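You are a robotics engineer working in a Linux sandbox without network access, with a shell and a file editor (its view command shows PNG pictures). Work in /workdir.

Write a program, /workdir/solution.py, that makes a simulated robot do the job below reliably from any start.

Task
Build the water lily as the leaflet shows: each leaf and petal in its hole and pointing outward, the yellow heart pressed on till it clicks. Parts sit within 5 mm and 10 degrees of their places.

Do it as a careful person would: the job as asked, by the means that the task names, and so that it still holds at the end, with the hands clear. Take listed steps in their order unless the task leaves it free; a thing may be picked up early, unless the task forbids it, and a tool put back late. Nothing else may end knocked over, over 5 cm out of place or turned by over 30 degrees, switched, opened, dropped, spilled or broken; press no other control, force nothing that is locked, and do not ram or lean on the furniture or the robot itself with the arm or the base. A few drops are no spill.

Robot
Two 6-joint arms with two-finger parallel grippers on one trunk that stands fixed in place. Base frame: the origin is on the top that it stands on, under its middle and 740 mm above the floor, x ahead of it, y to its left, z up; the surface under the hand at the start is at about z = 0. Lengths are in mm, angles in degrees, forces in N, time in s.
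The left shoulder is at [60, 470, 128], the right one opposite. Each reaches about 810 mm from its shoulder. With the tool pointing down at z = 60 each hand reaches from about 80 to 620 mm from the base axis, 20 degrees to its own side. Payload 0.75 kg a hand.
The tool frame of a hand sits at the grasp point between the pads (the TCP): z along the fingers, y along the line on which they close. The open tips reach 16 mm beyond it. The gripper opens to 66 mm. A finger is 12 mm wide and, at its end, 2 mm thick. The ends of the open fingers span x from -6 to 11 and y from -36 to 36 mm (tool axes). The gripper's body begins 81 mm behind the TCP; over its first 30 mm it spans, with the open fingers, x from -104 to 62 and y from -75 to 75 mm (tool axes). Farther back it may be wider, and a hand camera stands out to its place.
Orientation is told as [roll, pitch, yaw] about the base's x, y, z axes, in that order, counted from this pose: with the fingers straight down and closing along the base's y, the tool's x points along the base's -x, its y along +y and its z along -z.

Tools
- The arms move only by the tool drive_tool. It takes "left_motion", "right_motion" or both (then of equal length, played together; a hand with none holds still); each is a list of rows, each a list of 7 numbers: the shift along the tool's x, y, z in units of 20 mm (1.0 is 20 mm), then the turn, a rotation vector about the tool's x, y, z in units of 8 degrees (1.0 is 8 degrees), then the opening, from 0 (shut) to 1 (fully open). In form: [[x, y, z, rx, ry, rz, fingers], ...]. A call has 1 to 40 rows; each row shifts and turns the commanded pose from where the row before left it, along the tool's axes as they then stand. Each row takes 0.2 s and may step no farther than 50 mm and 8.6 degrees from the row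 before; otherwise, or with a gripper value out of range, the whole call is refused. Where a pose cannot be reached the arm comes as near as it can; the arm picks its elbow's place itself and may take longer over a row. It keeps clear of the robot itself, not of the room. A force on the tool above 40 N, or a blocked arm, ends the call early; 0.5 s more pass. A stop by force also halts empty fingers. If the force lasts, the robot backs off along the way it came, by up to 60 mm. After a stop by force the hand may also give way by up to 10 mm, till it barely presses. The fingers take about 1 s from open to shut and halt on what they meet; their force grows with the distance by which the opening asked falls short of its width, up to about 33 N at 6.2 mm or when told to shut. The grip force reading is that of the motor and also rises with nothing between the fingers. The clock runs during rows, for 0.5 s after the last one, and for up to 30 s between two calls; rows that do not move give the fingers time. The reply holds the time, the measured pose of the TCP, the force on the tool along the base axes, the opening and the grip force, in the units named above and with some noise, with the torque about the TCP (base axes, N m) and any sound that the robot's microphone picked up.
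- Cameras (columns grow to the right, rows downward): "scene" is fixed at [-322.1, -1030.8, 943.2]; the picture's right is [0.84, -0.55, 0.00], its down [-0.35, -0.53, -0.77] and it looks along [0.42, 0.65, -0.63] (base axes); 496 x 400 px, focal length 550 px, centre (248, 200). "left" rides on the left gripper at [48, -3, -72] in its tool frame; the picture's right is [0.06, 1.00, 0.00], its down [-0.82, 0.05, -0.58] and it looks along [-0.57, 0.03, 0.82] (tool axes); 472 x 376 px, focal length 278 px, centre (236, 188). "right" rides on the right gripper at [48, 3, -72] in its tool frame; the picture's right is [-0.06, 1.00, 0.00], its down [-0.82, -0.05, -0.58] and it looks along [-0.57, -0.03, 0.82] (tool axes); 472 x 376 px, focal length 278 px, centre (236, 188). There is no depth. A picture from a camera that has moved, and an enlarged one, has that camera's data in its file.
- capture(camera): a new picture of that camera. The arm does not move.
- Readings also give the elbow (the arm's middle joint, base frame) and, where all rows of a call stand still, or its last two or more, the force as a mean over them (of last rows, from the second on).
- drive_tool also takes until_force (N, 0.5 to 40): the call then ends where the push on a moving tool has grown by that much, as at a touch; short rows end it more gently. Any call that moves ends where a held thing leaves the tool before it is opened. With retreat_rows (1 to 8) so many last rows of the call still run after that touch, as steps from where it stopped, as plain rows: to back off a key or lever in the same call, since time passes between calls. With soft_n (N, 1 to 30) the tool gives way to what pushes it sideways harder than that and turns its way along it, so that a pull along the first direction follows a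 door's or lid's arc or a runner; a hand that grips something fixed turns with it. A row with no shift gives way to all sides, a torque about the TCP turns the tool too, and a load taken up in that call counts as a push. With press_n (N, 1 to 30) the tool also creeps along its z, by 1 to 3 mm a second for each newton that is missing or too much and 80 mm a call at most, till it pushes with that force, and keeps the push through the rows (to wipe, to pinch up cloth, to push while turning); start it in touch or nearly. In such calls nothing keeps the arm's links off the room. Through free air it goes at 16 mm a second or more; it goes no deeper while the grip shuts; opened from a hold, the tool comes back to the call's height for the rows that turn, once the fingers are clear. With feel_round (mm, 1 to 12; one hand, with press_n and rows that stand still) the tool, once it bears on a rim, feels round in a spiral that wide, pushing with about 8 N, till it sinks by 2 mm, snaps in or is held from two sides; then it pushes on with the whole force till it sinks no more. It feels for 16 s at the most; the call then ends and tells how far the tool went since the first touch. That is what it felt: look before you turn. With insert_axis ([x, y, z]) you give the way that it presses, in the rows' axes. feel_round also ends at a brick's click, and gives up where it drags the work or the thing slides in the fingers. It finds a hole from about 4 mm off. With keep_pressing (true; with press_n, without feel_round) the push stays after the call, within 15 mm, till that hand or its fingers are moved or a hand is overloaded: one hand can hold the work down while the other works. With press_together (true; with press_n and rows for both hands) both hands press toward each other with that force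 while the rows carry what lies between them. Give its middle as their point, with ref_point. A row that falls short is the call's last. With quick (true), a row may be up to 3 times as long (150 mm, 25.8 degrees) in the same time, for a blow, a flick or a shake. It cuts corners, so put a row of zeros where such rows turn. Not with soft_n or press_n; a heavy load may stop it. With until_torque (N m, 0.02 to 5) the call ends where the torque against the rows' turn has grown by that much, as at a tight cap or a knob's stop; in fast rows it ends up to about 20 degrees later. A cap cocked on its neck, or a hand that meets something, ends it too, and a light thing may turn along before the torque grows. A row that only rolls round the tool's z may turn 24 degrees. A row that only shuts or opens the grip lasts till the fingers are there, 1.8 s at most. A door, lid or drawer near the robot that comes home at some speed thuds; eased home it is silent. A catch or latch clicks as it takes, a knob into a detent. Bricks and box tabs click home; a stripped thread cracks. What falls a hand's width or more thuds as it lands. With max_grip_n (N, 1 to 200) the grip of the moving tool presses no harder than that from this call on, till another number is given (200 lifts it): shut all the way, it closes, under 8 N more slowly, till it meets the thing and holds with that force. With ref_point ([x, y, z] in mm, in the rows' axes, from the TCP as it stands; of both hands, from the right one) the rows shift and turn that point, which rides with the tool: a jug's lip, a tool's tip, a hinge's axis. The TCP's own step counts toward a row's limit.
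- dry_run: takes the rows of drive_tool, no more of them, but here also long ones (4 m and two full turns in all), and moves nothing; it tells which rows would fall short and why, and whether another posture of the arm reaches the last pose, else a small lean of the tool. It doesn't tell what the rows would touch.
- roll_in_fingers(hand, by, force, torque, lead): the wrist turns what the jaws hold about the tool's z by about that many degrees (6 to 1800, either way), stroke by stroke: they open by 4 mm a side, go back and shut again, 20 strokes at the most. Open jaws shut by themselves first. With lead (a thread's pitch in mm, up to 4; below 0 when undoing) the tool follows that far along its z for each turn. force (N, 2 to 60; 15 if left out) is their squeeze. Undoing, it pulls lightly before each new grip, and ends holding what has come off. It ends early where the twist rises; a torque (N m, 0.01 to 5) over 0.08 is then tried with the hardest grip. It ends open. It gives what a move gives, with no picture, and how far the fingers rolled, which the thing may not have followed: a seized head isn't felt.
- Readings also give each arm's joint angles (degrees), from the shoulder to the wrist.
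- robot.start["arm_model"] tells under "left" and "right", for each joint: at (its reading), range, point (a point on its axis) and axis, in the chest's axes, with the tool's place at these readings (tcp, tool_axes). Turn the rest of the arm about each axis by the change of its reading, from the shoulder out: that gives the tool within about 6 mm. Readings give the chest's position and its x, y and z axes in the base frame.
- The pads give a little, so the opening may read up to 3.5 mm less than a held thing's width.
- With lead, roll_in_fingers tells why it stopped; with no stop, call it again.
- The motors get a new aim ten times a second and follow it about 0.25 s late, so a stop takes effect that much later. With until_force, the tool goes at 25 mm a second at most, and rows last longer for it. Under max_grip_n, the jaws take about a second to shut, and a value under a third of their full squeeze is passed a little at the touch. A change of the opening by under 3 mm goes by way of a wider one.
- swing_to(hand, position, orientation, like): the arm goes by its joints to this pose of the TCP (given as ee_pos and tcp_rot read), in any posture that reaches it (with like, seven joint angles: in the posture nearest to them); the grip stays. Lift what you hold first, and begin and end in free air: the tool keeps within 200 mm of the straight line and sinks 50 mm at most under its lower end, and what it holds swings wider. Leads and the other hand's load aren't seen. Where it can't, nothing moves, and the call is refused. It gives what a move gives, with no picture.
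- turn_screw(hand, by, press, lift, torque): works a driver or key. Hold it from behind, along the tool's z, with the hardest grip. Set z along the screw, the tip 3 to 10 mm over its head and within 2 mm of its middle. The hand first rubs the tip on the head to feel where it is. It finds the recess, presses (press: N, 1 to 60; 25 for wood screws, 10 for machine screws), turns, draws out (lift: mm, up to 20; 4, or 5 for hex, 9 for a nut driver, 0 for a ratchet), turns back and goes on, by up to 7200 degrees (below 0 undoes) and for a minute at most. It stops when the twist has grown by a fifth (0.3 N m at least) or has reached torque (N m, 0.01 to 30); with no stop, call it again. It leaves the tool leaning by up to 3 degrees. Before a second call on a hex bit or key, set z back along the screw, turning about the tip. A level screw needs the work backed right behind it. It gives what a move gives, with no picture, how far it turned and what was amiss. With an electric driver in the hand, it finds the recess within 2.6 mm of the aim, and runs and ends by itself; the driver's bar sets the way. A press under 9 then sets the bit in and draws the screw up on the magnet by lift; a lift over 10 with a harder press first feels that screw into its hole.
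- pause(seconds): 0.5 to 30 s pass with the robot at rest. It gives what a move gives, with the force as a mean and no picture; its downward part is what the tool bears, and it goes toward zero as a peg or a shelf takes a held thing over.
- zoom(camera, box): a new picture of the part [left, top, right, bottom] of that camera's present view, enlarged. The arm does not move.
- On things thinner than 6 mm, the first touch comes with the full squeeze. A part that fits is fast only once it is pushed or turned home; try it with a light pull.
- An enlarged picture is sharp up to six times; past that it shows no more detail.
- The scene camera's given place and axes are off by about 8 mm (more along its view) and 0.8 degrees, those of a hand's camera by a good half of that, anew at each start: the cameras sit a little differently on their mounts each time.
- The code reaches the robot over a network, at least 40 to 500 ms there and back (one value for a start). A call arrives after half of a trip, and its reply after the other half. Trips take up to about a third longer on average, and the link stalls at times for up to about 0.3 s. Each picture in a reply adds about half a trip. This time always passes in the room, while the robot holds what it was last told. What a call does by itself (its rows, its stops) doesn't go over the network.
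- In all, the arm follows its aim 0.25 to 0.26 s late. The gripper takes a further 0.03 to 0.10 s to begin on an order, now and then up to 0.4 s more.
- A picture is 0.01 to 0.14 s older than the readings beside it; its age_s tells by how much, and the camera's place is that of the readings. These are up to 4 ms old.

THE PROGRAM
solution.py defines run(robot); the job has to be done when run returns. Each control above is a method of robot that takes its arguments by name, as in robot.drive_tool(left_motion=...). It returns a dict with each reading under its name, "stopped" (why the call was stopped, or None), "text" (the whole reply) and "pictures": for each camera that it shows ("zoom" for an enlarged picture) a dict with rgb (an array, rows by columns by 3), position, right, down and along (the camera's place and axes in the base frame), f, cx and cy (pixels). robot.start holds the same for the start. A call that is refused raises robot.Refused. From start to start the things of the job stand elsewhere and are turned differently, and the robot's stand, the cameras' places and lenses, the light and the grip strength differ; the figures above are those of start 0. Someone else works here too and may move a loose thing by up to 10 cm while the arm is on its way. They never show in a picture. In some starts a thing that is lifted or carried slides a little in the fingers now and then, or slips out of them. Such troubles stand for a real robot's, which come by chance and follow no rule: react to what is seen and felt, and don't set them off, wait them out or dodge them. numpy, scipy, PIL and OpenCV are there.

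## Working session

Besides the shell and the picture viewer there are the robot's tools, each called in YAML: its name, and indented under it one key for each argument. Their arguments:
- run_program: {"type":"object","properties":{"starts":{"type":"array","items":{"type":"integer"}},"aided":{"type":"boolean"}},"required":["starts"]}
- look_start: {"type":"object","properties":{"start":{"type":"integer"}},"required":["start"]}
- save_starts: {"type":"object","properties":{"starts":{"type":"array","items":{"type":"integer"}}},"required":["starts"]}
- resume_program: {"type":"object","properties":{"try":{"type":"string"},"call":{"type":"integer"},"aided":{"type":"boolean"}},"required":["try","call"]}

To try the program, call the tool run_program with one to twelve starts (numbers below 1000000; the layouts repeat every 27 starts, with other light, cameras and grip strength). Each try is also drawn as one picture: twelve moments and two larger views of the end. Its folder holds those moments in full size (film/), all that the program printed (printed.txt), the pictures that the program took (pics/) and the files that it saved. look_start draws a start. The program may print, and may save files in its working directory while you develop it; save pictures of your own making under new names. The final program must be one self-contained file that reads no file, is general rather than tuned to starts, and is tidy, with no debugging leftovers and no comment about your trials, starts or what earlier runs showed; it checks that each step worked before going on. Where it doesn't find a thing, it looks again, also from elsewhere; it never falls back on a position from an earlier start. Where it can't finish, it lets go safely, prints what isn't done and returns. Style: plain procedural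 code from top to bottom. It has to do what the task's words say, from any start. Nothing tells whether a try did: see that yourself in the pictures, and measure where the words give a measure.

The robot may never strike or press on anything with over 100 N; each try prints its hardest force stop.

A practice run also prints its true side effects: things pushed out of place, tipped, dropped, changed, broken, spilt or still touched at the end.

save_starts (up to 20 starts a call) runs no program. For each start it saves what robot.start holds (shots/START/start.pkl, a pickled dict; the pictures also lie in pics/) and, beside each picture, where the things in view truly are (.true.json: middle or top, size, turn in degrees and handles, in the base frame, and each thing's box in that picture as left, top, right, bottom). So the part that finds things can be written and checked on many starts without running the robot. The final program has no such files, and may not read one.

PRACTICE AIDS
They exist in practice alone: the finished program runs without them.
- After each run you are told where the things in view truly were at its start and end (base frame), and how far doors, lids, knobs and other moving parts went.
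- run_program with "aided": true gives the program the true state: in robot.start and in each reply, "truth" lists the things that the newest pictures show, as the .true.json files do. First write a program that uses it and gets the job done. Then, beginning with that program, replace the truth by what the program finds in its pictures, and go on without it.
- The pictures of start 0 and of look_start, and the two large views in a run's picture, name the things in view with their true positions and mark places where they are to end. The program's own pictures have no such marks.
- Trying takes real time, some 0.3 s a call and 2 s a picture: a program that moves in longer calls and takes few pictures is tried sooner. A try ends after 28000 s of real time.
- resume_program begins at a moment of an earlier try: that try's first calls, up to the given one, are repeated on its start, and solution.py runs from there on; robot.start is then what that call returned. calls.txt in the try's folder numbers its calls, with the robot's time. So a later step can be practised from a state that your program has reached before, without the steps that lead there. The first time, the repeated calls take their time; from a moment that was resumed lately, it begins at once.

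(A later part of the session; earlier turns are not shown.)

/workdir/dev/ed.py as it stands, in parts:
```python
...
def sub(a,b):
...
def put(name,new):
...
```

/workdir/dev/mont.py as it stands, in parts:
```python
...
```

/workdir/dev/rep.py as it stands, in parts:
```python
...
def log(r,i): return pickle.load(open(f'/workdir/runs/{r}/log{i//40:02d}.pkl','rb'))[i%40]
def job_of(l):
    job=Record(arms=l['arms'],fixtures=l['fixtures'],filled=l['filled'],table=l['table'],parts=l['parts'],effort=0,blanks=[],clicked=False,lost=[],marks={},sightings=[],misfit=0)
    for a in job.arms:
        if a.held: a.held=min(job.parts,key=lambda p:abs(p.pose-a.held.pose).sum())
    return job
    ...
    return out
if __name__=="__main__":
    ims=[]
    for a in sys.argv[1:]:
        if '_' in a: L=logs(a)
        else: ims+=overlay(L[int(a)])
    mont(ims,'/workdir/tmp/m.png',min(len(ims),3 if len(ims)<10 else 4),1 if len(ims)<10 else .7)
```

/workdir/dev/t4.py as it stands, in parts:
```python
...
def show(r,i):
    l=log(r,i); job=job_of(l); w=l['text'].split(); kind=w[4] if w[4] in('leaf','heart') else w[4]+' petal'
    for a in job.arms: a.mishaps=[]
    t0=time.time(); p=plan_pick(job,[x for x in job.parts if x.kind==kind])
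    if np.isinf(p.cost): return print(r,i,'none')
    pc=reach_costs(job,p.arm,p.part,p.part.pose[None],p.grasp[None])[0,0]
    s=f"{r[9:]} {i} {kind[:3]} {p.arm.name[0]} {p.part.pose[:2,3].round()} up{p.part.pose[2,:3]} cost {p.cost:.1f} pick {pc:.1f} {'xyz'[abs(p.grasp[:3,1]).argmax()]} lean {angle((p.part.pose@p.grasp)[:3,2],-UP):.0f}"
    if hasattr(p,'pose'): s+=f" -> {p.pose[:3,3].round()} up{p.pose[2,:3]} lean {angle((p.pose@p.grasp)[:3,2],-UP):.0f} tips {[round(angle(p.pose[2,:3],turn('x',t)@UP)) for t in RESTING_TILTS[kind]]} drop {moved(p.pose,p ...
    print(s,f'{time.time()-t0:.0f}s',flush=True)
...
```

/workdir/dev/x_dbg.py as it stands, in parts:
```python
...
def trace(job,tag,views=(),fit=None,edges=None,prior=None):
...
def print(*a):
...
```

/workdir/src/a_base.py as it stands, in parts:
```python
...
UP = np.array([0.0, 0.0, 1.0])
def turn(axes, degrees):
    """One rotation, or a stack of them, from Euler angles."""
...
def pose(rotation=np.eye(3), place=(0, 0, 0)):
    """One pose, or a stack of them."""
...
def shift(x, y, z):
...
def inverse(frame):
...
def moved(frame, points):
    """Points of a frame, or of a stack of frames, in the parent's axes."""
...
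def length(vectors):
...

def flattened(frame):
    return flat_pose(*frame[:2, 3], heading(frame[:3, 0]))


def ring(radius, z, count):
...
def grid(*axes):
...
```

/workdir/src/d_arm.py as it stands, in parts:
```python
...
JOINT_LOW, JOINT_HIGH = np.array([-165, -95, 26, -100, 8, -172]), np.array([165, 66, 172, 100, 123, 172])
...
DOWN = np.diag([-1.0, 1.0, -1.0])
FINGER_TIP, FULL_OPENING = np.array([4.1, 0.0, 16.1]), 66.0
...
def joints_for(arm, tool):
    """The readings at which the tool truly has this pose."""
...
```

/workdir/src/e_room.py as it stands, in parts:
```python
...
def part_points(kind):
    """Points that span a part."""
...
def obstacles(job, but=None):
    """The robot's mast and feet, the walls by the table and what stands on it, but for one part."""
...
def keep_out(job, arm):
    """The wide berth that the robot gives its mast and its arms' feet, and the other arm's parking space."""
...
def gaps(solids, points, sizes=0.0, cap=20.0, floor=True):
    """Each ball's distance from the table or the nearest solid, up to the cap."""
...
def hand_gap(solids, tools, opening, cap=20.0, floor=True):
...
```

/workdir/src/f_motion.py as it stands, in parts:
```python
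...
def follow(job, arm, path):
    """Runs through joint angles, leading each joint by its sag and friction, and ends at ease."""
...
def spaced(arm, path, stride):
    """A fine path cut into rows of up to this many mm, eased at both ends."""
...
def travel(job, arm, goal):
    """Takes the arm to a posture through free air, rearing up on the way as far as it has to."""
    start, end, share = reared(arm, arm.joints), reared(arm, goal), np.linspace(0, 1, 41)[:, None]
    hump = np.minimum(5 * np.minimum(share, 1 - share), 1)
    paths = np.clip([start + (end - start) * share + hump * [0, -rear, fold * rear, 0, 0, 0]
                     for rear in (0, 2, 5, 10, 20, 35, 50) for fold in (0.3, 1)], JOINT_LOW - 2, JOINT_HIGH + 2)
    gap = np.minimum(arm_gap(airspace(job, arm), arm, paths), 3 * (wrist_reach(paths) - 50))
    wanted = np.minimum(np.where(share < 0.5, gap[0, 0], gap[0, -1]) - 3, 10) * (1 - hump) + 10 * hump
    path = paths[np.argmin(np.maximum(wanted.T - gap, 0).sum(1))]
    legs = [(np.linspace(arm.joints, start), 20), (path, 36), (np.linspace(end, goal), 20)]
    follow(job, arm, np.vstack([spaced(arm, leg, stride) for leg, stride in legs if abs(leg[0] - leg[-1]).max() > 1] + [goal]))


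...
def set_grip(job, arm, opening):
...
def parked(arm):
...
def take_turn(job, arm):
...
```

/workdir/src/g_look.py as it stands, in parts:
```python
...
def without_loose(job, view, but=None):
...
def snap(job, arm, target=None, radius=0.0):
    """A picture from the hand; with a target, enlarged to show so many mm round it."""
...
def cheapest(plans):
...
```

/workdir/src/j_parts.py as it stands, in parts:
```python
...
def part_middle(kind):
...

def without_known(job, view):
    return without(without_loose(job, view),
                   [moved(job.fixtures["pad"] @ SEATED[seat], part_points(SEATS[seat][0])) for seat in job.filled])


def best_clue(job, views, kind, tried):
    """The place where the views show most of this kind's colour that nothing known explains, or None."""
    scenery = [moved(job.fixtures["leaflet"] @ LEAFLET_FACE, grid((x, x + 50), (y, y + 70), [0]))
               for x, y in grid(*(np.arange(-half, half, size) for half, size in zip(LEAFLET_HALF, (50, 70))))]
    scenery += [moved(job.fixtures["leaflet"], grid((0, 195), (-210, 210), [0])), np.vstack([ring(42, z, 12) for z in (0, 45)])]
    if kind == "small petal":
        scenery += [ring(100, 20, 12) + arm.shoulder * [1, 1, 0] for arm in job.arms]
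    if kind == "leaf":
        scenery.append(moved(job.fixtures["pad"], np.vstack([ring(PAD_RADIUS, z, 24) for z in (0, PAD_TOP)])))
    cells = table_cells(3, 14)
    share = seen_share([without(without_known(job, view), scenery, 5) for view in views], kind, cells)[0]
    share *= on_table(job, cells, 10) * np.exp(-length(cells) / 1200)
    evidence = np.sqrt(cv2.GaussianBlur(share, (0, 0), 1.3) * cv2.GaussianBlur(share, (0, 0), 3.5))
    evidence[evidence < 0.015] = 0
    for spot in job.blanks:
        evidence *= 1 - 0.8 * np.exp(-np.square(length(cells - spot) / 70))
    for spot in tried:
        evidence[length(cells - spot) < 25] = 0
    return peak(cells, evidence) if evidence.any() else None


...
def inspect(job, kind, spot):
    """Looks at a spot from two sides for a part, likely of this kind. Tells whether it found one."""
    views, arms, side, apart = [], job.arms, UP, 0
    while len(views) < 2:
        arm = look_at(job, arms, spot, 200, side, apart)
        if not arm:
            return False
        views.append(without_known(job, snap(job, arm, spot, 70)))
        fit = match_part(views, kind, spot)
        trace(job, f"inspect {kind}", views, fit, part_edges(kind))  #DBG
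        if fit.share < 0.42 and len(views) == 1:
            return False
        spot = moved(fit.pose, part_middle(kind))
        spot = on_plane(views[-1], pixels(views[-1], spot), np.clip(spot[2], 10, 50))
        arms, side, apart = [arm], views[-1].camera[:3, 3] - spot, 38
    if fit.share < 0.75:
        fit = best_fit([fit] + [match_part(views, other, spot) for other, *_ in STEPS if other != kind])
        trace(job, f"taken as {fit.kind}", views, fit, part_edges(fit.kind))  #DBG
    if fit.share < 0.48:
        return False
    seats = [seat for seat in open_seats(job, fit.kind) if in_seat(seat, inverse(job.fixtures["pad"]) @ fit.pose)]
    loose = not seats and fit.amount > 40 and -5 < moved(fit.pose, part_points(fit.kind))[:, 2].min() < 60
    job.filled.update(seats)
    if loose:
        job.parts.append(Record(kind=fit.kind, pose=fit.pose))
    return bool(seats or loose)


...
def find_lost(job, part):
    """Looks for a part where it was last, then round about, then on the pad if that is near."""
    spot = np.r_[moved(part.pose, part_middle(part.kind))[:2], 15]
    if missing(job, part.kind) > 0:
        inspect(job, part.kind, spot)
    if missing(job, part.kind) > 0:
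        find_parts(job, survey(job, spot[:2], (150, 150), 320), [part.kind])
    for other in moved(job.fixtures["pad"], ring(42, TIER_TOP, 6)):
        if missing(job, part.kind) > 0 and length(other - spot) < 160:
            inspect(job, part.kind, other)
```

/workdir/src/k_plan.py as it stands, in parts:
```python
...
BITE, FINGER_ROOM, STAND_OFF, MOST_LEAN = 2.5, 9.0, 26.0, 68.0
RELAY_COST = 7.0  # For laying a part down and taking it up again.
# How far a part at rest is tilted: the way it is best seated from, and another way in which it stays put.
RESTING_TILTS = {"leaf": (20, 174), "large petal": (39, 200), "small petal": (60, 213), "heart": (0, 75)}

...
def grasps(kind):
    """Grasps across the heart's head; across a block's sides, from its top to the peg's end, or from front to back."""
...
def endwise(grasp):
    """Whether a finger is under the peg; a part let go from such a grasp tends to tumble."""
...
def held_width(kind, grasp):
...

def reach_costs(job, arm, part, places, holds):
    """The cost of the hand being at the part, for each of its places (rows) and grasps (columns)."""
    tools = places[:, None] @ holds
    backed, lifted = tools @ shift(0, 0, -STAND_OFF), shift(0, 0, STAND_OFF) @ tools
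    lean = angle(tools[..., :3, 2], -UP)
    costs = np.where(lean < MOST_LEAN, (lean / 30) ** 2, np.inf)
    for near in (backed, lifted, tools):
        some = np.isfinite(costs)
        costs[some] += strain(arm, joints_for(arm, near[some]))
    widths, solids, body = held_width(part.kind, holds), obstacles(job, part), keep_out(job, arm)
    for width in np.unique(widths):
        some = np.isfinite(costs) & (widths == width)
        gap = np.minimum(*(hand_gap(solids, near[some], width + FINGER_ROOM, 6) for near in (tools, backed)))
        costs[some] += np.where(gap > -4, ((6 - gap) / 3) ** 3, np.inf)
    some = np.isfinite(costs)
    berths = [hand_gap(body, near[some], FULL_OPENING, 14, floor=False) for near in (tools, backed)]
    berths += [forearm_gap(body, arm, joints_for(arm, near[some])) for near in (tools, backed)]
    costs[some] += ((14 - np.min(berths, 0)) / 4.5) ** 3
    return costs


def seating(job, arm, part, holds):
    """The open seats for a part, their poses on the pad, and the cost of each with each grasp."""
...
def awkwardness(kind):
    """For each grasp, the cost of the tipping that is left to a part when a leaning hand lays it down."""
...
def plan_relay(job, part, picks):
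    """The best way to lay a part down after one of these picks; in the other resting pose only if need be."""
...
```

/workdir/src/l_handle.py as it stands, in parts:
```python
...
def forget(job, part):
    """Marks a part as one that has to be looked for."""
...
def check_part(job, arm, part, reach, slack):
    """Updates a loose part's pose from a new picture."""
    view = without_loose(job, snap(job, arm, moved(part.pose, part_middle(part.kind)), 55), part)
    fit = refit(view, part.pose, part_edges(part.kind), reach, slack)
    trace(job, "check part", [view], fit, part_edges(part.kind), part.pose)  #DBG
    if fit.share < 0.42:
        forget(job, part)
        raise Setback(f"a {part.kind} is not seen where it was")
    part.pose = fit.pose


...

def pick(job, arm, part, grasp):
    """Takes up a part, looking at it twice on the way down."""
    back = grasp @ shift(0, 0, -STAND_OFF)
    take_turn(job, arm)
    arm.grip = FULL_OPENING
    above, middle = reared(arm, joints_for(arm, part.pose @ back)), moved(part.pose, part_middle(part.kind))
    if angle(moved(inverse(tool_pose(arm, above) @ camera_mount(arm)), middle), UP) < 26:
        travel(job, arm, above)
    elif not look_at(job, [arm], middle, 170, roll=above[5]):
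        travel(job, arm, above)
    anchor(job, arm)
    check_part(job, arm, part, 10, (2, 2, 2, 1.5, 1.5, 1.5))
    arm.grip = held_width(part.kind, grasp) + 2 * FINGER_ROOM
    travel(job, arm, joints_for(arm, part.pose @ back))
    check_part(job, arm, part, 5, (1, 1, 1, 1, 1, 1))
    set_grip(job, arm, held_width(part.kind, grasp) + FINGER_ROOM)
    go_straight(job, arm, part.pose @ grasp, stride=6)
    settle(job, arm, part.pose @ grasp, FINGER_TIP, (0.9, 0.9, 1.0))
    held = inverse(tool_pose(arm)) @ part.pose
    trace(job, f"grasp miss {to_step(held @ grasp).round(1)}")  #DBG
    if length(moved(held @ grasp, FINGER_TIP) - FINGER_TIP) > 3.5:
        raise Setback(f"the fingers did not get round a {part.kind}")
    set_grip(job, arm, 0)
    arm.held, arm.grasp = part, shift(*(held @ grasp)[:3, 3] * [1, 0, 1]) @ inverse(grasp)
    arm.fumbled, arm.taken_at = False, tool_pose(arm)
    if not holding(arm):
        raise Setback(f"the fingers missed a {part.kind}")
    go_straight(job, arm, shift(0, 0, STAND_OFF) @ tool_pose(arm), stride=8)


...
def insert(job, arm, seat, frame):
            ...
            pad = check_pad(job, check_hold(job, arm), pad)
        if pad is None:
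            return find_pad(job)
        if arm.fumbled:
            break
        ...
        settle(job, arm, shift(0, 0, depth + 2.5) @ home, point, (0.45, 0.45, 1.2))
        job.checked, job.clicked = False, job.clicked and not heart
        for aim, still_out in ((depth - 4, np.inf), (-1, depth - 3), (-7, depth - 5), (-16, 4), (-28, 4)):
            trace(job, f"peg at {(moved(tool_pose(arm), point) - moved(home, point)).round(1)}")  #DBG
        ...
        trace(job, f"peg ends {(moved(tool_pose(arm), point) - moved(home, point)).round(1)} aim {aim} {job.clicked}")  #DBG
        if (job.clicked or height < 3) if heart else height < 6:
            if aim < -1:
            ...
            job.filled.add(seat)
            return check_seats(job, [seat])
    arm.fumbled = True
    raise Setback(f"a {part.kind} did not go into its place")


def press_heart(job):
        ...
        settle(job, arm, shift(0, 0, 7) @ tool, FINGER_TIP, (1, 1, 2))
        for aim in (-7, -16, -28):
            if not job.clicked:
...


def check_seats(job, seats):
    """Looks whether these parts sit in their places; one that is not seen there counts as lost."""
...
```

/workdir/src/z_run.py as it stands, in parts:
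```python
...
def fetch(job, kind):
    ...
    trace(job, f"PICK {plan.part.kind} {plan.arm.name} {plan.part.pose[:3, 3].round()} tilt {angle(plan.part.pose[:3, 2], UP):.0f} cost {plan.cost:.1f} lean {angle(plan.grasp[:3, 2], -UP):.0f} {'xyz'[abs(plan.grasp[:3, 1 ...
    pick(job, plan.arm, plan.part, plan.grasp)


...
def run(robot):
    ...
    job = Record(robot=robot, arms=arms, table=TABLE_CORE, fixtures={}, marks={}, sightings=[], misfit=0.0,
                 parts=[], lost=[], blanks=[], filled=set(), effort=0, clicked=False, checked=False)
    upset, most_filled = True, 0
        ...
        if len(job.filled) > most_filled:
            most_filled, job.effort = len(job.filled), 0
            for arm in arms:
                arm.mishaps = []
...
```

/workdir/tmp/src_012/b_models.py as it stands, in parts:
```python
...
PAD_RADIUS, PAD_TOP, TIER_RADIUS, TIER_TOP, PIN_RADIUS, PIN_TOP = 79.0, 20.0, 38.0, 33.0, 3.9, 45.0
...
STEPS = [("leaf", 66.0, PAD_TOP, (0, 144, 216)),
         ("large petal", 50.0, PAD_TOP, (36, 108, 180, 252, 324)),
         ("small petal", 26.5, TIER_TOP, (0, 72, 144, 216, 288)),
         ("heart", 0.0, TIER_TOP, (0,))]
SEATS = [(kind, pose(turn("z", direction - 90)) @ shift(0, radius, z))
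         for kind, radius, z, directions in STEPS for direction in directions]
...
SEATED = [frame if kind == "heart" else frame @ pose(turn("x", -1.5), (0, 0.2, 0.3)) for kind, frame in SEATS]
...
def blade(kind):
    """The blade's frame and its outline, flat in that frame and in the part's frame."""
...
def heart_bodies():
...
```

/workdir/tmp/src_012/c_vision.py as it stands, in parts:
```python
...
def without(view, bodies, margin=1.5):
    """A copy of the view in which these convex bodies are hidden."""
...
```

View /workdir/tmp/m.png

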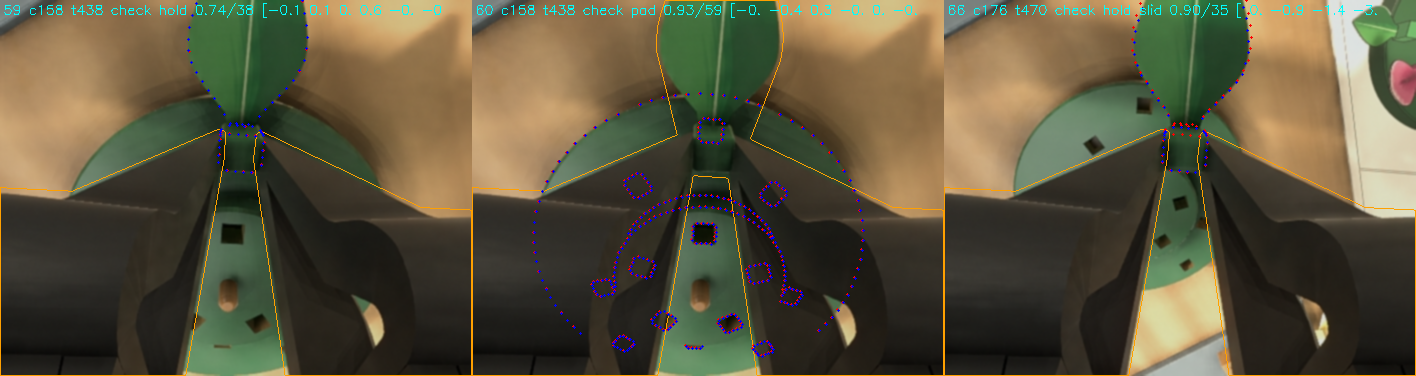

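```bash
cd /workdir/dev; cat > t6.py <<'E'
import glob,re,collections
C=collections.Counter()
for f in sorted(glob.glob('../runs/01[23]_start*/trace.txt')):
    L=open(f).read().split('\n'); H=[]; slid=[]
    for i,l in enumerate(L):
        if 'PICK' in l: kind=l.split()[4]; slid=[]
        if 'slid' in l: slid.append(l[l.index('slid')+5:])
        if 'peg at' in l or 'peg ends' in l: H.append(float(re.search(r'\[(.*)\]',l)[1].split()[2]))
        if 'Setback' in l: H=[]
        if 'peg ends' in l:
            aim=l.split()[-2]; C[kind=='heart',aim]+=1
            nx=[x for x in L[i+1:i+4] if 'seated' in x]
            if kind=='heart': print('H',H,l.split()[-1][0],end='; ')
            elif aim!='-1' or H[-1]>3 or slid: print('\n',f[8:-10],l.split()[0],kind,H,aim,nx[0].split(' ',5)[5] if nx else 'retry',slid[-1:],end='')
            H=[]
print(C)
E
python t6.py; python -c "
from rep import *
print(log('013_start0',60)['table'])"
```

```text
 012_start0 58 leaf [15.0, 8.4, 0.8] aim 0.95/60 [-0. 0.3 -0.6 0.3 -0. 0.1] []
 012_start0 73 leaf [15.5, 10.4, 1.7] aim 0.92/60 [-0.1 0.3 -0.5 0. -0.3 -0.2] []
 012_start0 288 leaf [15.8, 10.1, -0.1] aim 0.91/59 [-0.1 0.2 -0.4 -0.7 0. 0.1] []
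 012_start0 303 large [15.1, 3.9, 0.5] aim 0.89/56 [-0. -0. 0.4 -0.2 -0.2 -0.1] []
 012_start0 327 large [15.7, 11.9, 0.3] aim 0.95/64 [-0.1 0.1 0.1 -0.2 0. -0.2] []
 012_start0 352 large [15.4, 9.1, 4.3, 2.4] aim 0.96/64 [-0.1 -0. 0.2 0.1 -0. 0. ] ['0.79/27 [-0. -0.3 -0.7 -8.3 -0. -0.1]']
 012_start0 376 large [15.6, 7.9, 0.2] aim 0.98/51 [ 0. -0. 0.3 0.1 0.2 -0.1] []
 012_start0 400 large [16.3, 7.5, 0.2] aim 0.89/62 [ 0. 0.1 0.1 -0.7 -0. -0. ] []
 012_start0 415 small [15.7, 7.7, -0.2] aim 0.94/51 [ 0.1 -0.4 0.3 1.5 0. 0.2] []
 012_start0 430 small [14.8, 7.0, 0.2] aim 0.96/51 [ 0.1 -0.4 0.6 1.5 0.6 0.2] []
 012_start0 445 small [15.3, 10.7, 0.5] aim 0.94/49 [-0.1 -0.6 0.5 1.6 -0.2 0.1] ['0.88/28 [ 0.1 -1.3 1.9 -1. -0.2 -0.3]']
 012_start0 469 small [15.9, 7.5, 0.3] aim 0.97/51 [-0.1 -0.3 0.7 1.2 -0. 0.1] []
 012_start0 493 small [15.0, 9.0, 0.3] aim 0.93/51 [ 0.1 -0.3 0.5 1.1 0.1 0.1] []H [14.9, 6.2, 1.5, -0.0] s; 
 012_start10 62 leaf [15.8, 9.1, -0.3] aim 0.92/60 [ 0.1 0.2 -0.8 -0.2 0.1 0. ] []
 012_start10 77 leaf [14.9, 9.2, 0.4] aim 0.86/59 [ 0.2 0.3 -0.5 -0.9 0.7 0.1] []
 012_start10 101 leaf [15.3, 7.3, 0.4] aim 0.95/59 [ 0.1 0.2 -0.9 -0.2 0.7 0.4] []
 012_start10 116 large [15.7, 9.9, 0.0] aim 0.94/64 [ 0. 0.1 0.4 -0.1 0. -0.1] []
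 012_start10 135 large [15.5, 11.7, 0.2] aim 0.97/46 [-0. -0. 0.4 0.4 0.1 0.1] []
 012_start10 150 large [15.9, 8.6, 0.4] aim 0.92/64 [-0. 0.1 0.2 -0.7 -0.1 0.1] []
 012_start10 165 large [15.1, 12.8, 12.8] aim retry []
 012_start10 170 large [15.4, 10.0, -0.1] aim 0.92/64 [0.1 0. 0.1 0.1 0.3 0.2] []
 012_start11 56 leaf [14.8, 6.4, 0.9] aim 0.89/60 [-0. -0.2 -0.6 1.2 -0.1 -0.1] ['0.84/32 [-0.1 -0.9 -1.7 -4.1 0.6 0.1]']
 012_start11 71 leaf [15.2, 7.3, 0.4] aim 0.92/52 [-0. 0.3 -0.7 0.2 -0.1 -0.1] []
 012_start11 324 leaf [15.2, 6.6, 0.8] aim 0.93/60 [-0. 0.3 -0.5 0.2 0.1 0.3] []
 012_start11 339 large [15.0, 8.8, 0.3] aim 0.91/64 [-0.1 0.1 0. -0.7 -0.1 -0. ] ['0.86/28 [ 0.1 -0.6 -1.3 -2.8 -0.1 0. ]']
 012_start11 354 large [15.6, 11.9, 0.2] aim 0.89/46 [ 0. -0. 0.2 -0.2 0.2 -0. ] []
 012_start11 369 large [15.7, 11.6, 0.0] aim 0.98/64 [-0.1 -0. 0.3 0. -0.2 -0.1] ['0.82/28 [-0. 0.4 0.3 7.1 0.1 0.4]']
 012_start11 384 large [15.8, 5.9, 0.7] aim 0.95/64 [ 0.1 0.1 0. -0. 0.2 -0.1] []
 012_start11 399 large [15.8, 11.9, 0.2] aim 0.94/64 [ 0. 0.1 -0. -0.5 0. 0. ] []
 012_start11 414 small [15.6, 7.1, 0.5] aim 0.96/52 [ 0. -0.3 1.1 -0.2 -0.1 -0. ] []
 012_start11 429 small [15.8, 12.3, 0.6] aim 0.96/51 [-0.1 -0.6 0.8 1.5 -0.2 -0.1] []
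 012_start11 444 small [16.1, 6.4, 0.4] aim 0.95/51 [-0.1 -0.4 0.7 1.6 -0.3 0.1] []
 012_start11 459 small [15.6, 11.8, 0.6] aim 0.94/51 [ 0.1 -0.2 0.3 1. 0.1 0.2] ['0.91/26 [-0.1 -0.8 -1.6 -4.4 -0.4 0.4]']
 012_start11 483 small [16.0, 8.5, 0.3] aim 0.95/51 [-0.1 -0.2 0.5 1.1 -0. 0.2] []H [14.2, 7.3, 0.4] s; 
 012_start12 64 leaf [15.6, 8.5, 0.4] aim 0.89/53 [ 0.1 0. -0.8 0.7 0.4 0.2] []
 012_start12 79 leaf [16.0, 6.3, 0.5] aim 0.90/59 [-0. 0.2 -0.4 -0.1 0. 0.3] []
 012_start12 94 leaf [15.8, 7.4, 0.2] aim 0.88/60 [-0.1 0.2 -0.5 0.2 -0.4 -0. ] []
 012_start12 109 large [15.5, 7.9, -0.0] aim 0.90/64 [ 0. -0. 0.3 -0.2 0.1 -0.1] []
 012_start12 133 large [16.3, 10.9, 1.2] aim 0.94/64 [-0.1 0.1 -0. -0.7 -0.2 -0.2] []
 012_start12 158 large [15.5, 10.5, -0.1] aim 0.91/64 [-0.1 0.1 0. -0.7 -0.2 -0.1] []
 012_start12 182 large [16.4, 12.3, 0.6] aim 0.97/64 [-0.1 -0.1 0.7 0.2 -0.1 -0.2] []
 012_start12 237 large [15.1, 8.8, 0.2] aim 0.98/53 [0. 0. 0.2 0.3 0. 0. ] []
 012_start12 252 small [15.6, 11.5, 1.5] aim 0.96/51 [ 0. -0.5 1. 1.6 -0.1 -0.1] []
 012_start12 267 small [14.6, 11.9, 11.9] aim retry []
 012_start12 272 small [15.7, 8.4, 0.3] aim 0.95/38 [ 0.1 -0.3 0.4 1.4 0.2 -0.1] []
 012_start12 296 small [15.7, 8.8, 0.5] aim 0.96/51 [-0.1 -0.2 0.8 1.1 -0.2 0.1] []
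 012_start12 320 small [16.1, 6.9, 0.2] aim 0.95/51 [ 0.2 -0.2 0.4 1.5 -0.2 0.7] []
 012_start12 353 small [14.7, 8.7, 0.3] aim 0.97/41 [-0.1 -0.3 0.3 1.6 -0.3 -0.3] []H [13.9, 8.0, 0.2] s; 
 012_start14 66 leaf [16.3, 9.4, 0.9] aim 0.88/60 [-0.1 -0.1 -0.7 1.7 -0.2 -0.2] []
 012_start14 82 leaf [14.6, 12.4, 7.6, -0.2] aim 0.94/57 [-0.2 0.2 -0.9 -0.2 0.7 0. ] []
 012_start14 97 leaf [15.2, 9.0, -0.7] aim 0.94/60 [ 0.1 0.2 -0.7 -0.2 -0.2 -0.1] ['0.89/48 [ 0.1 0.3 -3.2 -3.6 -0.1 -0.2]']
 012_start14 112 large [15.9, 9.5, -0.2] aim 0.97/61 [-0.1 0.1 0.1 -0.1 -0.1 -0. ] []
 012_start14 127 large [15.8, 9.8, -0.2] aim 0.94/50 [ 0.1 0.1 -0.2 -0. 0.2 -0. ] []
 012_start14 142 large [15.5, 8.0, 0.2] aim 0.94/64 [-0. 0.1 -0.3 -0.2 -0.1 -0. ] []
 012_start14 157 large [15.1, 9.6, -0.0] aim 0.88/64 [-0.2 0.1 -0.1 -0.5 -0.3 -0.1] ['0.83/26 [-0. -0.1 0.8 7.2 0.2 0.1]']
 012_start14 172 large [15.0, 11.4, -0.2] aim 0.91/49 [ 0.2 0.1 0.1 -0.3 0.3 0.1] []
 012_start14 187 small [15.3, 8.8, 0.3] aim 0.96/51 [-0.1 -0.5 -0.3 1.5 0.3 -0.1] []
 012_start14 218 small [15.8, 8.1, 0.1] aim 0.95/51 [-0. -0.1 -0.3 0.9 -0. -0.2] []
 012_start14 252 small [15.7, 9.6, 0.4] aim 0.95/51 [-0.1 -0.4 -0.3 1.6 -0.2 0.6] []
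 012_start14 294 small [16.2, 9.3, 0.3] aim 0.97/48 [-0.2 -0.1 0.7 -0.5 -0.5 -0. ] []
 012_start14 322 small [16.1, 9.4, 0.1] aim 0.97/51 [ 0.1 -0.4 -0.3 1.3 -0. 0.1] []H [14.9, 7.7, 0.0] s; 
 012_start17 61 leaf [16.2, 11.7, -0.0] aim 0.89/59 [ 0.1 0.2 -0.4 -0.5 0.1 -0.1] []
 012_start17 76 leaf [16.0, 8.4, -0.1] aim 0.95/60 [-0.1 0.2 -0.6 -0. -0.2 0.1] []
 012_start17 100 leaf [15.8, 10.6, 0.2] aim 0.95/51 [ 0.2 0.2 -0.5 -0. 0.5 0.2] []
 012_start17 115 large [16.2, 11.2, -0.2] aim 0.98/48 [0.1 0. 0.3 0.1 0.2 0.1] ['0.74/29 [-0.1 -0.1 -1.8 -3.4 0.2 0.1]']
 012_start17 142 large [16.0, 11.9, 0.3] aim 0.98/64 [-0.2 0. 0.2 0.1 -0.3 -0.1] []
 012_start17 185 large [15.7, 9.8, 0.3] aim 0.95/64 [-0.1 0.1 0.1 -0.6 -0.3 -0.2] []
 012_start17 211 large [14.8, 11.6, -0.1] aim 0.97/64 [-0.1 0. 0.1 -0.3 -0.1 0. ] ['0.71/19 [ 0.1 -1.2 -1.5 -3.4 0. -0. ]']
 012_start17 297 large [16.4, 8.8, -0.0] aim 0.90/62 [-0. 0. 0.1 -0.4 -0.3 -0.1] []
 012_start17 312 small [15.7, 7.6, 0.2] aim 0.96/51 [-0.2 -0.3 0.2 1.2 -0.2 -0.2] []
 012_start17 327 small [14.5, 11.7, 0.1] aim 0.96/51 [ 0.1 -0.5 0.5 1.7 -0. 0.1] []
 012_start17 351 small [15.8, 7.8, 0.1] aim 0.95/51 [-0.1 -0.6 0.6 1.4 -0.2 0.6] []
 012_start17 375 small [15.0, 13.1, 13.5] aim retry []
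 012_start17 380 small [15.7, 12.2, 0.1] aim 0.92/51 [-0. -0.5 0.3 1.8 0.3 0.5] []
 012_start17 404 small [15.5, 8.7, 0.2] aim 0.94/51 [ 0. -0.4 0.4 1.7 -0. -0.1] []H [14.1, 7.1, 0.1] s; 
 012_start19 66 leaf [14.6, 10.0, -0.3] aim 0.85/46 [-0.1 -0.1 -0.6 1. -0.1 0.3] []
 012_start19 81 leaf [15.1, 9.4, 0.4] aim 0.90/41 [ 0. 0.2 -0.3 0.4 -0. 0.5] []
 012_start19 96 leaf [13.8, 12.2, 11.8] aim retry []
 012_start19 102 leaf [15.1, 12.5, 7.1, 0.6] aim 0.96/50 [-0.2 0.2 -0.2 -0.6 -0.3 -0. ] []
 012_start19 117 large [15.2, 9.3, 0.5] aim 0.90/64 [-0.1 0.1 0.1 -0.5 -0.1 -0. ] []
 012_start19 143 large [15.7, 7.8, -0.2] aim 0.96/47 [ 0.1 -0.1 0.6 -0.2 0.1 0. ] []
 012_start19 168 large [15.0, 7.8, 0.3] aim 0.97/64 [ 0.1 -0. 0.4 0.3 0.1 0.1] []
 012_start19 207 large [14.5, 11.9, 0.2] aim 0.97/64 [ 0.1 0. 0.2 0.3 0.1 -0.1] []
 012_start19 273 large [15.3, 8.2, 0.3] aim 0.93/64 [-0.1 0. 0.1 -0.5 -0.2 -0.1] []
 012_start19 288 small [15.3, 7.7, 0.5] aim 0.96/51 [-0.1 -0.2 1. -0.2 0.3 0.1] []
 012_start19 303 small [14.6, 11.7, 0.4] aim 0.94/51 [-0.2 -0.5 0.5 1.5 -0.3 -0. ] []
 012_start19 318 small [14.7, 12.7, 1.1] aim 0.97/51 [-0. -0.4 0.3 1.2 -0.2 0. ] []
 012_start19 342 small [14.7, 7.8, 0.3] aim 0.95/51 [ 0.1 -0.4 0.4 1.1 0.2 0.6] []
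 012_start19 366 small [15.7, 7.8, 0.5] aim 0.94/51 [-0.2 -0.4 0.8 1.7 0. 0.2] []H [13.8, 7.8, 0.2] s; 
 012_start25 56 leaf [15.6, 9.6, -0.3] aim 0.91/59 [ 0.1 0.3 -0.6 -0.9 0.2 0.1] []
 012_start25 71 leaf [15.9, 9.3, 0.5] aim 0.90/54 [-0.1 0.3 -0.8 0. -0.1 -0.1] []
 012_start26 58 leaf [16.6, 9.0, 0.7] aim 0.88/61 [ 0. 0.2 -0.3 -0.9 0.1 -0.1] []
 012_start26 73 leaf [15.9, 7.2, 0.0] aim 0.92/57 [-0.2 0.2 -0.5 -0.1 -0.3 0.1] []
 012_start26 97 leaf [15.2, 7.5, 0.3] aim 0.93/61 [ 0.1 0.3 -0.7 0. 0.3 0.2] []
 012_start26 112 large [15.1, 9.2, 0.5] aim 0.96/64 [-0.1 0.1 0. -0.6 -0.1 -0. ] ['0.89/28 [-0.3 -1.2 -2. -4.6 0.2 -0.1]']
 012_start26 127 large [16.6, 7.3, 0.0] aim 0.97/34 [-0. -0.1 0.7 -0.1 -0.1 0.4] []
 012_start26 142 large [14.9, 10.6, 0.4] aim 0.95/64 [ 0.1 0. 0.3 0.2 0.2 -0. ] []
 012_start26 166 large [16.2, 9.1, -0.0] aim 0.94/64 [ 0. 0. 0. -0.8 0. -0.1] []
 012_start26 190 large [15.3, 8.7, -0.0] aim 0.96/64 [-0.1 -0. 0.4 0. -0.1 -0.1] []
 012_start26 205 small [16.1, 5.6, 0.8] aim 0.96/51 [-0.1 -0.2 1. -0.1 -0.1 -0.2] []
 012_start26 220 small [15.1, 9.3, 0.4] aim 0.96/40 [ 0. -0.2 0.1 1.2 0.4 0. ] []
 012_start26 235 small [13.0, 11.9, 0.3] aim 0.97/45 [ 0.2 -0.2 1.2 -0.3 -0. -0.1] []
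 012_start26 259 small [14.2, 8.6, 0.8] aim 0.95/51 [ 0. -0.3 0.4 1. -0.1 -0.1] []
 012_start26 283 small [15.3, 12.0, 11.5] aim retry []
 012_start26 288 small [15.4, 8.2, 0.2] aim 0.92/51 [-0. -0.5 0.5 1.3 -0. 0.2] []H [15.2, 6.7, -0.3] s; 
 012_start3 61 leaf [14.6, 8.4, 0.3] aim 0.86/60 [ 0. 0.2 -0.3 -0.8 0.1 0. ] []
 012_start3 76 leaf [15.6, 11.7, 0.2] aim 0.85/43 [-0.2 -0.2 -0.9 1.4 -0.4 -0.2] []
 012_start3 102 leaf [16.4, 9.8, 8.1, 7.0, 5.1] aim 0.83/38 [-0.2 0.3 0.1 -0.1 -0.4 0. ] ['0.82/31 [ 0. 0.1 1.5 -3. -0.2 -0.3]']
 012_start3 117 large [16.3, 10.4, 0.5] aim 0.86/64 [ 0. -0.1 0.6 -0.2 -0. -0.1] []
 012_start3 132 large [15.9, 9.4, 0.7] aim 0.84/64 [ 0.1 0.1 0.3 -0.6 0.1 -0. ] []
 012_start3 147 large [15.3, 8.3, 0.6] aim 0.95/40 [ 0. -0. 0.5 0.6 0.1 0.1] []
 012_start3 162 large [16.6, 9.6, 1.9] aim 0.87/52 [ 0. -0. 0.7 -0.1 0. 0. ] []
 012_start3 184 large [14.2, 9.5, 3.2, 0.5] aim 0.94/64 [-0.2 -0.1 0.8 0.3 -0.3 -0.1] []
 012_start3 199 small [14.7, 8.4, 1.0] aim 0.96/51 [ 0.1 -0.2 1.7 -0.1 0.1 -0.1] ['0.76/28 [ 0. 1.5 -1.9 -3.4 -0.2 0.1]']
 012_start3 228 small [14.8, 9.8, 0.3] aim 0.94/51 [ 0.2 -0.1 1.4 0.3 0.2 0.3] []
 012_start3 259 small [14.6, 10.0, 1.7] aim 0.94/51 [ 0.1 -0.3 0.6 1.6 -0.2 0.3] []
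 012_start3 301 small [15.6, 6.7, 0.8] aim 0.93/47 [-0.3 -0.3 1.4 1.5 -0.4 0.2] []
 012_start3 340 small [16.2, 3.7, -0.0] aim 0.91/51 [-0.1 -0.5 0.9 1.6 -0.2 -0.1] []H [13.4, 9.1, 0.5, -0.6] s; 
 012_start6 56 leaf [16.9, 12.1, 11.8] aim retry []
 012_start6 61 leaf [15.5, 8.5, 0.4] aim 0.91/59 [ 0.2 0.2 -0.4 -0.7 0.3 0.1] []
 012_start6 76 leaf [13.3, 4.8, 0.2] aim 0.92/33 [-0.2 0.2 -0.3 0.5 -0.2 0.3] []
 012_start8 56 leaf [14.9, 7.2, 1.5] aim 0.94/59 [-0.1 0.2 -0.5 -0.4 -0.1 0.2] []
 012_start8 71 leaf [15.5, 7.0, 0.4] aim 0.92/60 [-0. 0.2 -0.7 0.1 -0.2 -0. ] ['0.81/30 [-0.1 0.8 -3.1 -3.5 -0.1 0.1]']
 012_start8 96 leaf [15.6, 8.6, 3.3, 2.7] aim 0.90/60 [ 0.1 0.3 -0.9 -0.1 -0.2 -0.1] ['0.83/38 [ 0.1 0.1 2.5 -4.9 -0. -0.1]']
 012_start8 111 large [15.4, 12.5, 0.5] aim 0.97/43 [ 0. -0.1 0.4 -0.3 -0. 0.2] []
 012_start8 126 large [14.7, 8.9, -0.1] aim 0.98/64 [ 0.1 0. 0.1 0.2 0.2 -0. ] []
 012_start8 141 large [16.2, 11.8, 0.1] aim 0.91/64 [ 0.1 0. 0. -0.4 0.1 -0. ] []
 012_start8 156 large [15.8, 8.7, 0.6] aim 0.90/64 [ 0. 0.1 -0. -0.4 -0. -0. ] []
 012_start8 180 large [15.7, 11.3, -0.0] aim 0.92/64 [-0.1 0.1 -0.1 -0.5 -0.2 0.1] []
 012_start8 195 small [15.8, 8.9, 0.4] aim 0.96/51 [ 0.1 -0.5 -0. 1.6 -0.1 -0. ] []
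 012_start8 210 small [15.1, 8.5, 0.1] aim 0.97/51 [-0.1 -0.1 0.6 -0.7 0.1 -0.2] []
 012_start8 234 small [16.1, 9.2, 0.4] aim 0.95/51 [-0.1 -0.2 -0.2 1.6 -0.2 0.1] ['0.90/26 [-0. 2.2 -1.5 -1.6 0. -0. ]']
 012_start8 258 small [16.4, 8.8, 0.2] aim 0.96/51 [-0.1 -0.1 -0.1 1.3 0.2 0.4] []
 012_start8 293 small [16.0, 8.8, 0.2] aim 0.97/45 [-0. -0.1 -0.1 1.1 -0.4 -0.1] []H [14.5, 7.0, -0.1] s; 
 013_start0 111 large [15.0, 13.3, 13.2] -1 retry []H [11.6, 10.0, 3.6, -0.2] T; 
 013_start10 58 leaf [17.0, 16.8, 16.4] -1 retry ['0.84/34 [ -0.1 0.4 5. -10.2 -0.3 -0.2]']H [14.5, 7.1, 0.2] T; 
 013_start13 159 large [16.2, 11.8, 11.7] -1 retry []
 013_start13 217 large [15.2, 8.4, 0.2] -1 0.92/64 [-0.1 0. 0. -0.6 -0.1 -0.1] ['0.88/31 [ 0.1 0. -2.5 -3.4 0.4 -0. ]']
 013_start13 232 small [15.0, 11.8, 11.3] -1 retry []H [12.8, 6.3, -0.1] T; H [14.7, 7.0, 0.1] T; 
 013_start16 56 leaf [16.3, 12.4, 12.2] -1 retry []
 013_start16 61 leaf [17.6, 13.4, 13.3] -1 retry []
 013_start16 67 leaf [15.6, 11.9, 6.5, 0.2] -7 0.86/61 [-0.2 0.2 -0.4 -0.2 0.2 0.6] []
 013_start16 203 small [14.9, 12.0, 12.0] -1 retry []
 013_start16 209 small [16.2, 11.9, 5.3, 0.5] -7 0.96/42 [-0. -0.4 0.8 1.6 0. -0.5] []H [14.9, 7.1, -0.0] T; 
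 013_start21 131 large [15.5, 12.3, 0.4] -1 0.89/48 [ 0.1 0. 0.4 -0.4 -0. -0.1] ['0.92/38 [ 0.2 -0.6 -1.8 -3.6 -0.5 0. ]']
 013_start21 146 large [15.0, 12.0, 0.3] -1 0.88/64 [ 0.1 -0. 0.6 -0.1 0.2 0.1] ['0.82/25 [ 0. -0.7 -1.7 -4. 0.1 0.1]']
 013_start25 87 leaf [17.4, 12.7, 7.3, 1.1] -7 0.93/59 [-0. 0.2 -0.7 0.1 -0.2 -0. ] []H [14.4, 7.4, -0.4] T; 
 013_start4 117 large [15.9, 7.7, 0.4] -1 0.98/64 [0.1 0. 0.1 0.2 0.2 0. ] ['0.90/28 [-0. -0.9 -0.4 -3.7 0.2 0.6]']
 013_start5 197 small [14.4, 8.8, 0.6] -1 0.97/51 [ 0.1 -0.3 0.8 1.3 -0.2 0.5] ['0.81/27 [-0.1 -0.9 0.4 -0.6 -0.5 1. ]']H [14.8, 7.6, 0.5] T; 
 013_start6 71 leaf [12.8, 13.0, 12.7] -1 retry []
 013_start6 114 large [15.6, 12.0, 11.9] -1 retry ['0.73/27 [ 0.3 -0.3 -0.6 -7.4 -0.5 0.4]']
 013_start6 119 large [14.2, 6.7, 0.6] -1 0.98/64 [ 0.1 0. 0.2 -0.2 0.1 0. ] ['0.82/26 [-0.3 0.3 0.6 7.6 -0.1 -0.2]']
 013_start6 149 large [14.6, 11.6, 11.5] -1 retry []
 013_start6 245 small [16.0, 13.3, 13.2] -1 retry []H [13.3, 5.5, 1.3, 0.0] T; 
 013_start7 57 leaf [15.5, 9.0, 0.6] -1 0.88/59 [ 0.1 0.1 -0.5 -0.1 0.3 0.1] ['0.90/28 [-0.1 -0.8 1.4 -0.9 -0.1 0. ]']
 013_start7 72 leaf [18.2, 12.5, 12.1] -1 retry []
 013_start7 244 small [15.5, 10.9, 0.6] -1 0.92/51 [-0. -0.5 1. 1.3 -0. -0. ] ['0.90/37 [ 0.2 -0.1 1. -1.7 -0.2 0.2]']H [14.7, 6.4, 0.1] T; 
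 013_start9 181 large [15.2, 6.9, -0.0] -1 0.95/43 [-0.1 -0.2 1. 0. -0.2 0.4] ['0.95/27 [-0.1 0.5 -2.7 -4.4 -0.2 0.2]']
 013_start9 226 small [14.5, 10.1, 0.7] -1 0.95/51 [-0.2 -0.4 0.8 1.6 -0.2 -0.1] ['0.83/30 [ 0.1 1.8 -1.9 -1.5 0. -0. ]']H [15.3, 6.5, 0.2] T; Counter({(False, '-1'): 158, (False, 'aim'): 134, (True, '-1'): 15, (True, '-7'): 4, (False, '-7'): 3})
namespace(near=np.float64(-70.0), far=np.float64(730.0), right=np.float64(-850.0), left=np.float64(610.0))
```

```bash
cd /workdir; cp -r src tmp/src_013; cd dev; cat > e1.py <<'E'
from ed import *
put('flattened','')
sub('''for rear in (0, 2, 5, 10, 20, 35, 50) for fold in (0.3, 1)], JOINT_LOW - 2, JOINT_HIGH + 2)''',
    '''for rear in (0, 2, 5, 10, -8, 20, -18, 35, 50) for fold in (0.3, 1)], JOINT_LOW - 2, JOINT_HIGH + 2)''')
sub('''rearing up on the way as far as it has to."""''','''leaning back or forth on the way as far as it has to."""''')
sub('''RELAY_COST = 7.0  # For laying a part down and taking it up again.
''','''RELAY_COST = 7.0  # For laying a part down and taking it up again.
DRAG_COST = 16.0  # For drawing a part into the open under the fingertips.
''')
sub('''def reach_costs(job, arm, part, places, holds):''','''def reach_costs(job, arm, part, places, holds, shut=False):''')
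sub('''    widths, solids, body = held_width(part.kind, holds), obstacles(job, part), keep_out(job, arm)
    for width in np.unique(widths):
        some = np.isfinite(costs) & (widths == width)
        gap = np.minimum(*(hand_gap(solids, near[some], width + FINGER_ROOM, 6) for near in (tools, backed)))
''','''    openings = (held_width(part.kind, holds) + FINGER_ROOM) * (not shut)
    solids, body = obstacles(job, part), keep_out(job, arm)
    for opening in np.unique(openings):
        some = np.isfinite(costs) & (openings == opening)
        gap = np.minimum(*(hand_gap(solids, near[some], opening, 6, floor=not shut) for near in (tools, backed)))
''')
put('plan_pick','''
def pick_costs(job, arm, part, places):
    """The cost of each grasp at each place; it grows where picks have been tried before."""
    holds = grasps(part.kind)
    tries = sum(length(places[:, None, :3, 3] - spot) < 15 for spot in job.tries)
    return reach_costs(job, arm, part, places, holds) + 20 * endwise(holds) + 8 * tries + 0.7 * parked(arm)


def touches(part):
    """Poses of the tool, in the part's frame, with the shut fingertips on its blade or its head."""
    if part.kind == "heart":
        head = moved(part.pose, heart_bodies()[1])
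        spots = np.array([[*head.mean(0)[:2], head[:, 2].max()]])
    else:
        outline = moved(part.pose, blade(part.kind).outline)
        spots = 0.6 * outline[7:-6:4] + 0.4 * outline.mean(0)
    axes = turn("ZYZ", grid(range(0, 360, 45), (5, 30), range(0, 360, 90))) @ DOWN
    return inverse(part.pose) @ pose(axes, spots[:, None]).reshape(-1, 4, 4) @ shift(*-FINGER_TIP)


def plan_drag(job, part):
    """The best way to draw a part to where it is easier to grasp, past what lies round it."""
    ways, holds = np.vstack([ring(far, 0, 12) for far in (25, 50)]), touches(part)
    places = pose(place=np.linspace(0 * ways, ways, 5)) @ part.pose
    room = gaps(obstacles(job, part), moved(places, part_points(part.kind)), cap=5, floor=False)
    after = np.min([pick_costs(job, arm, part, places[-1]).min(1) for arm in job.arms], 0)
    after += DRAG_COST + 0.5 * (room[0] - room.min(0)).sum(1)
    plans = []
    for arm in job.arms:
        for way in np.argsort(after)[:8]:
            costs = after[way] + reach_costs(job, arm, part, places[:, way], holds, shut=True).max(0)
            plans.append(Record(cost=costs.min(), arm=arm, part=part, grasp=holds[costs.argmin()], way=ways[way]))
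    return cheapest(plans)


def plan_pick(job, parts):
    """Chooses part, arm and grasp: straight to a seat if that is easy, else by way of the table, or a drag first."""
    picks, plans = [], []
    for arm in job.arms:
        for part in parts:
            holds, costs = grasps(part.kind), pick_costs(job, arm, part, part.pose[None])[0]
            whole = costs + seating(job, arm, part, holds).costs.min(0)
            plans.append(Record(cost=whole.min(), arm=arm, part=part, grasp=holds[whole.argmin()], way=None))
            handy = {costs.argmin(), *np.argsort(costs + awkwardness(part.kind))[:6]}
            picks += [Record(cost=costs[i], arm=arm, part=part, grasp=holds[i], way=None) for i in handy if costs[i] < np.inf]
    pick = cheapest(picks)
    drag = cheapest(plan_drag(job, part) for part in parts if pick.cost > DRAG_COST)
    if drag.cost < pick.cost:
        return drag
    if cheapest(plans).cost > pick.cost + RELAY_COST:
        plans.append(plan_relay(job, pick.part, [other for other in picks if other.part is pick.part]))
    return cheapest(plans)
''')
sub('''def pick(job, arm, part, grasp):
    """Takes up a part, looking at it twice on the way down."""
    back = grasp @ shift(0, 0, -STAND_OFF)
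    take_turn(job, arm)''','''def hover(job, arm, part, grasp):
    """Takes the open hand over a part and looks at it. Gives the tool's pose from which to go at it."""
    back = grasp @ shift(0, 0, -STAND_OFF)
    take_turn(job, arm)''')
sub('''    arm.grip = held_width(part.kind, grasp) + 2 * FINGER_ROOM
    travel(job, arm, joints_for(arm, part.pose @ back))
''','''    return part.pose @ back


def drag_out(job, arm, part, touch, way):
    """Presses the shut fingertips lightly on a part and draws it this way."""
    back = hover(job, arm, part, touch)
    set_grip(job, arm, 0)
    travel(job, arm, joints_for(arm, back))
    tool, press = part.pose @ touch, -7 * UP
    part.pose = shift(*way) @ part.pose
    forget(job, part)
    corners = [(back - tool)[:3, 3], press, way + press, way + STAND_OFF * UP]
    legs = [joints_for(arm, pose(place=np.linspace(start, end, 8)) @ tool) for start, end in zip(corners, corners[1:])]
    follow(job, arm, np.vstack([spaced(arm, leg, 6) for leg in legs]))


def pick_up(job, arm, part, grasp):
    """Takes up a part, looking at it twice on the way down."""
    job.tries.append(part.pose[:3, 3])
    back = hover(job, arm, part, grasp)
    arm.grip = held_width(part.kind, grasp) + 2 * FINGER_ROOM
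    travel(job, arm, joints_for(arm, back))
''')
sub('''    pick(job, plan.arm, plan.part, plan.grasp)
''','''    if plan.way is None:
        pick_up(job, plan.arm, plan.part, plan.grasp)
    else:
        trace(job, f"DRAG {plan.way.round()}")  #DBG
        drag_out(job, plan.arm, plan.part, plan.grasp, plan.way)
''')
sub('''parts=[], lost=[], blanks=[], ''','''parts=[], lost=[], blanks=[], tries=[], ''')
sub('''            most_filled, job.effort = len(job.filled), 0
''','''            most_filled, job.effort, job.tries = len(job.filled), 0, []
''')
sub('''        for aim, still_out in ((depth - 4, np.inf), (-1, depth - 3), (-7, depth - 5), (-16, 4), (-28, 4)):''',
    '''        for aim, still_out in ((depth - 4, np.inf), (-1, depth - 3), (-7, 7 * heart), (-16, 0)):''')
sub('''        if (job.clicked or height < 3) if heart else height < 6:''','''        if (job.clicked or height < 4) if heart else height < 7.5:''')
sub('''            return check_seats(job, [seat])
''','''            return check_seats(job, [seat])
        if height > depth + 2:
            break
''')
sub('''for aim in (-7, -16, -28):''','''for aim in (-7, -14, -22):''')
put('without_known','''
def without_known(job, view, height, but=None):
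    """The view without the known parts; for a look at something on top of the lily, only its edges are hidden."""
    bodies = []
    for seat in job.filled:
        points = moved(job.fixtures["pad"] @ SEATED[seat], part_points(SEATS[seat][0]))
        whole = height < points[:, 2].mean() or SEATS[seat][0] == "heart"
        bodies += [points] if whole else [points[:8]] + [points[i:i + 3] for i in range(12, len(points) - 2)]
    return without(without_loose(job, view, but), bodies)
''')
sub('''without(without_known(job, view), scenery, 5)''','''without(without_known(job, view, 0), scenery, 5)''')
sub('''without_known(job, snap(job, arm, spot, 70)))''','''without_known(job, snap(job, arm, spot, 70), spot[2]))''')
sub('''np.clip(spot[2], 10, 50))''','''np.clip(spot[2], 10, 65))''')
sub('''ring(42, TIER_TOP, 6)''','''ring(45, PIN_TOP + 5, 6)''')
sub('''    view = without_loose(job, snap(job, arm, moved(part.pose, part_middle(part.kind)), 55), part)
''','''    middle = moved(part.pose, part_middle(part.kind))
    view = without_known(job, snap(job, arm, middle, 55), middle[2], part)
''')
E
python e1.py; sed -i 's/blanks=\[\],/blanks=[],tries=[],/' rep.py; python - <<'E'
import re
t=open('/workdir/dev/t4.py').read()
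t=t.replace("    if hasattr(p,'pose')","    if p.way is not None: s+=f' DRAG {p.way} tip {moved(p.part.pose@p.grasp,FINGER_TIP)} reach {reach_costs(job,p.arm,p.part,p.part.pose[None],p.grasp[None],True)[0,0]:.1f}'\n    if hasattr(p,'pose')")
t=t[:t.index('if __name__')]+"""if __name__=="__main__":
  for a in sys.argv[1:]:
    if '_' in a: r=a
    else: show(r,int(a))
"""
open('/workdir/dev/t4.py','w').write(t)
E
python t4.py 013_start4 165 013_start21 119 134 149 232 013_start25 181 013_start15 221; python -c "
from common import *
for k,*_ in STEPS: print(k,[moved(SEATED[s],part_points(k))[:,2].mean() for s in range(14) if SEATS[s][0]==k][0])"
```

```text
4 165 lar l [ 88. 342.] up[ 0.  -0.6  0.8] cost 20.1 pick 1.0 y lean 30 DRAG [ 25.  -43.3   0. ] tip [ 57.4 324.5   8.8] reach 1.0 1s
21 119 lar l [195. 405.] up[ 0.  -0.6  0.8] cost 16.0 pick 0.1 x lean 5 DRAG [ 43.3 -25.    0. ] tip [202.7 357.4   5.2] reach 0.0 3s
21 134 lar l [ 97. 574.] up[ 0.  -0.6  0.8] cost 16.2 pick 0.7 x lean 5 DRAG [25.  43.3  0. ] tip [112.4 623.6   3.9] reach 0.1 2s
21 149 lar l [189. 493.] up[ 0.  -0.6  0.8] cost 16.6 pick 0.1 x lean 5 DRAG [25.  43.3  0. ] tip [234.1 476.8   5.3] reach 0.0 1s
21 232 sma l [296.  44.] up[-0.   0.6 -0.8] cost 52.3 pick 21.2 x lean 39 -> [179. 218.  46.] up[-0.  -1.  -0.3] lean 68 tips [48, 105] drop 1 5s
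25 181 lar l [119.  42.] up[-0.   0.2 -1. ] cost 28.9 pick 4.9 x lean 57 -> [178. 158.  49.] up[-0.  -1.   0.2] lean 58 tips [40, 121] drop 1 4s
15 221 sma r [ 349. -129.] up[-0.  -0.7  0.7] cost 9.2 pick 8.4 x lean 29 2s
leaf 24.212091209430906
large petal 36.20984098883627
small petal 53.65680404856201
heart 50.385714285714286
```

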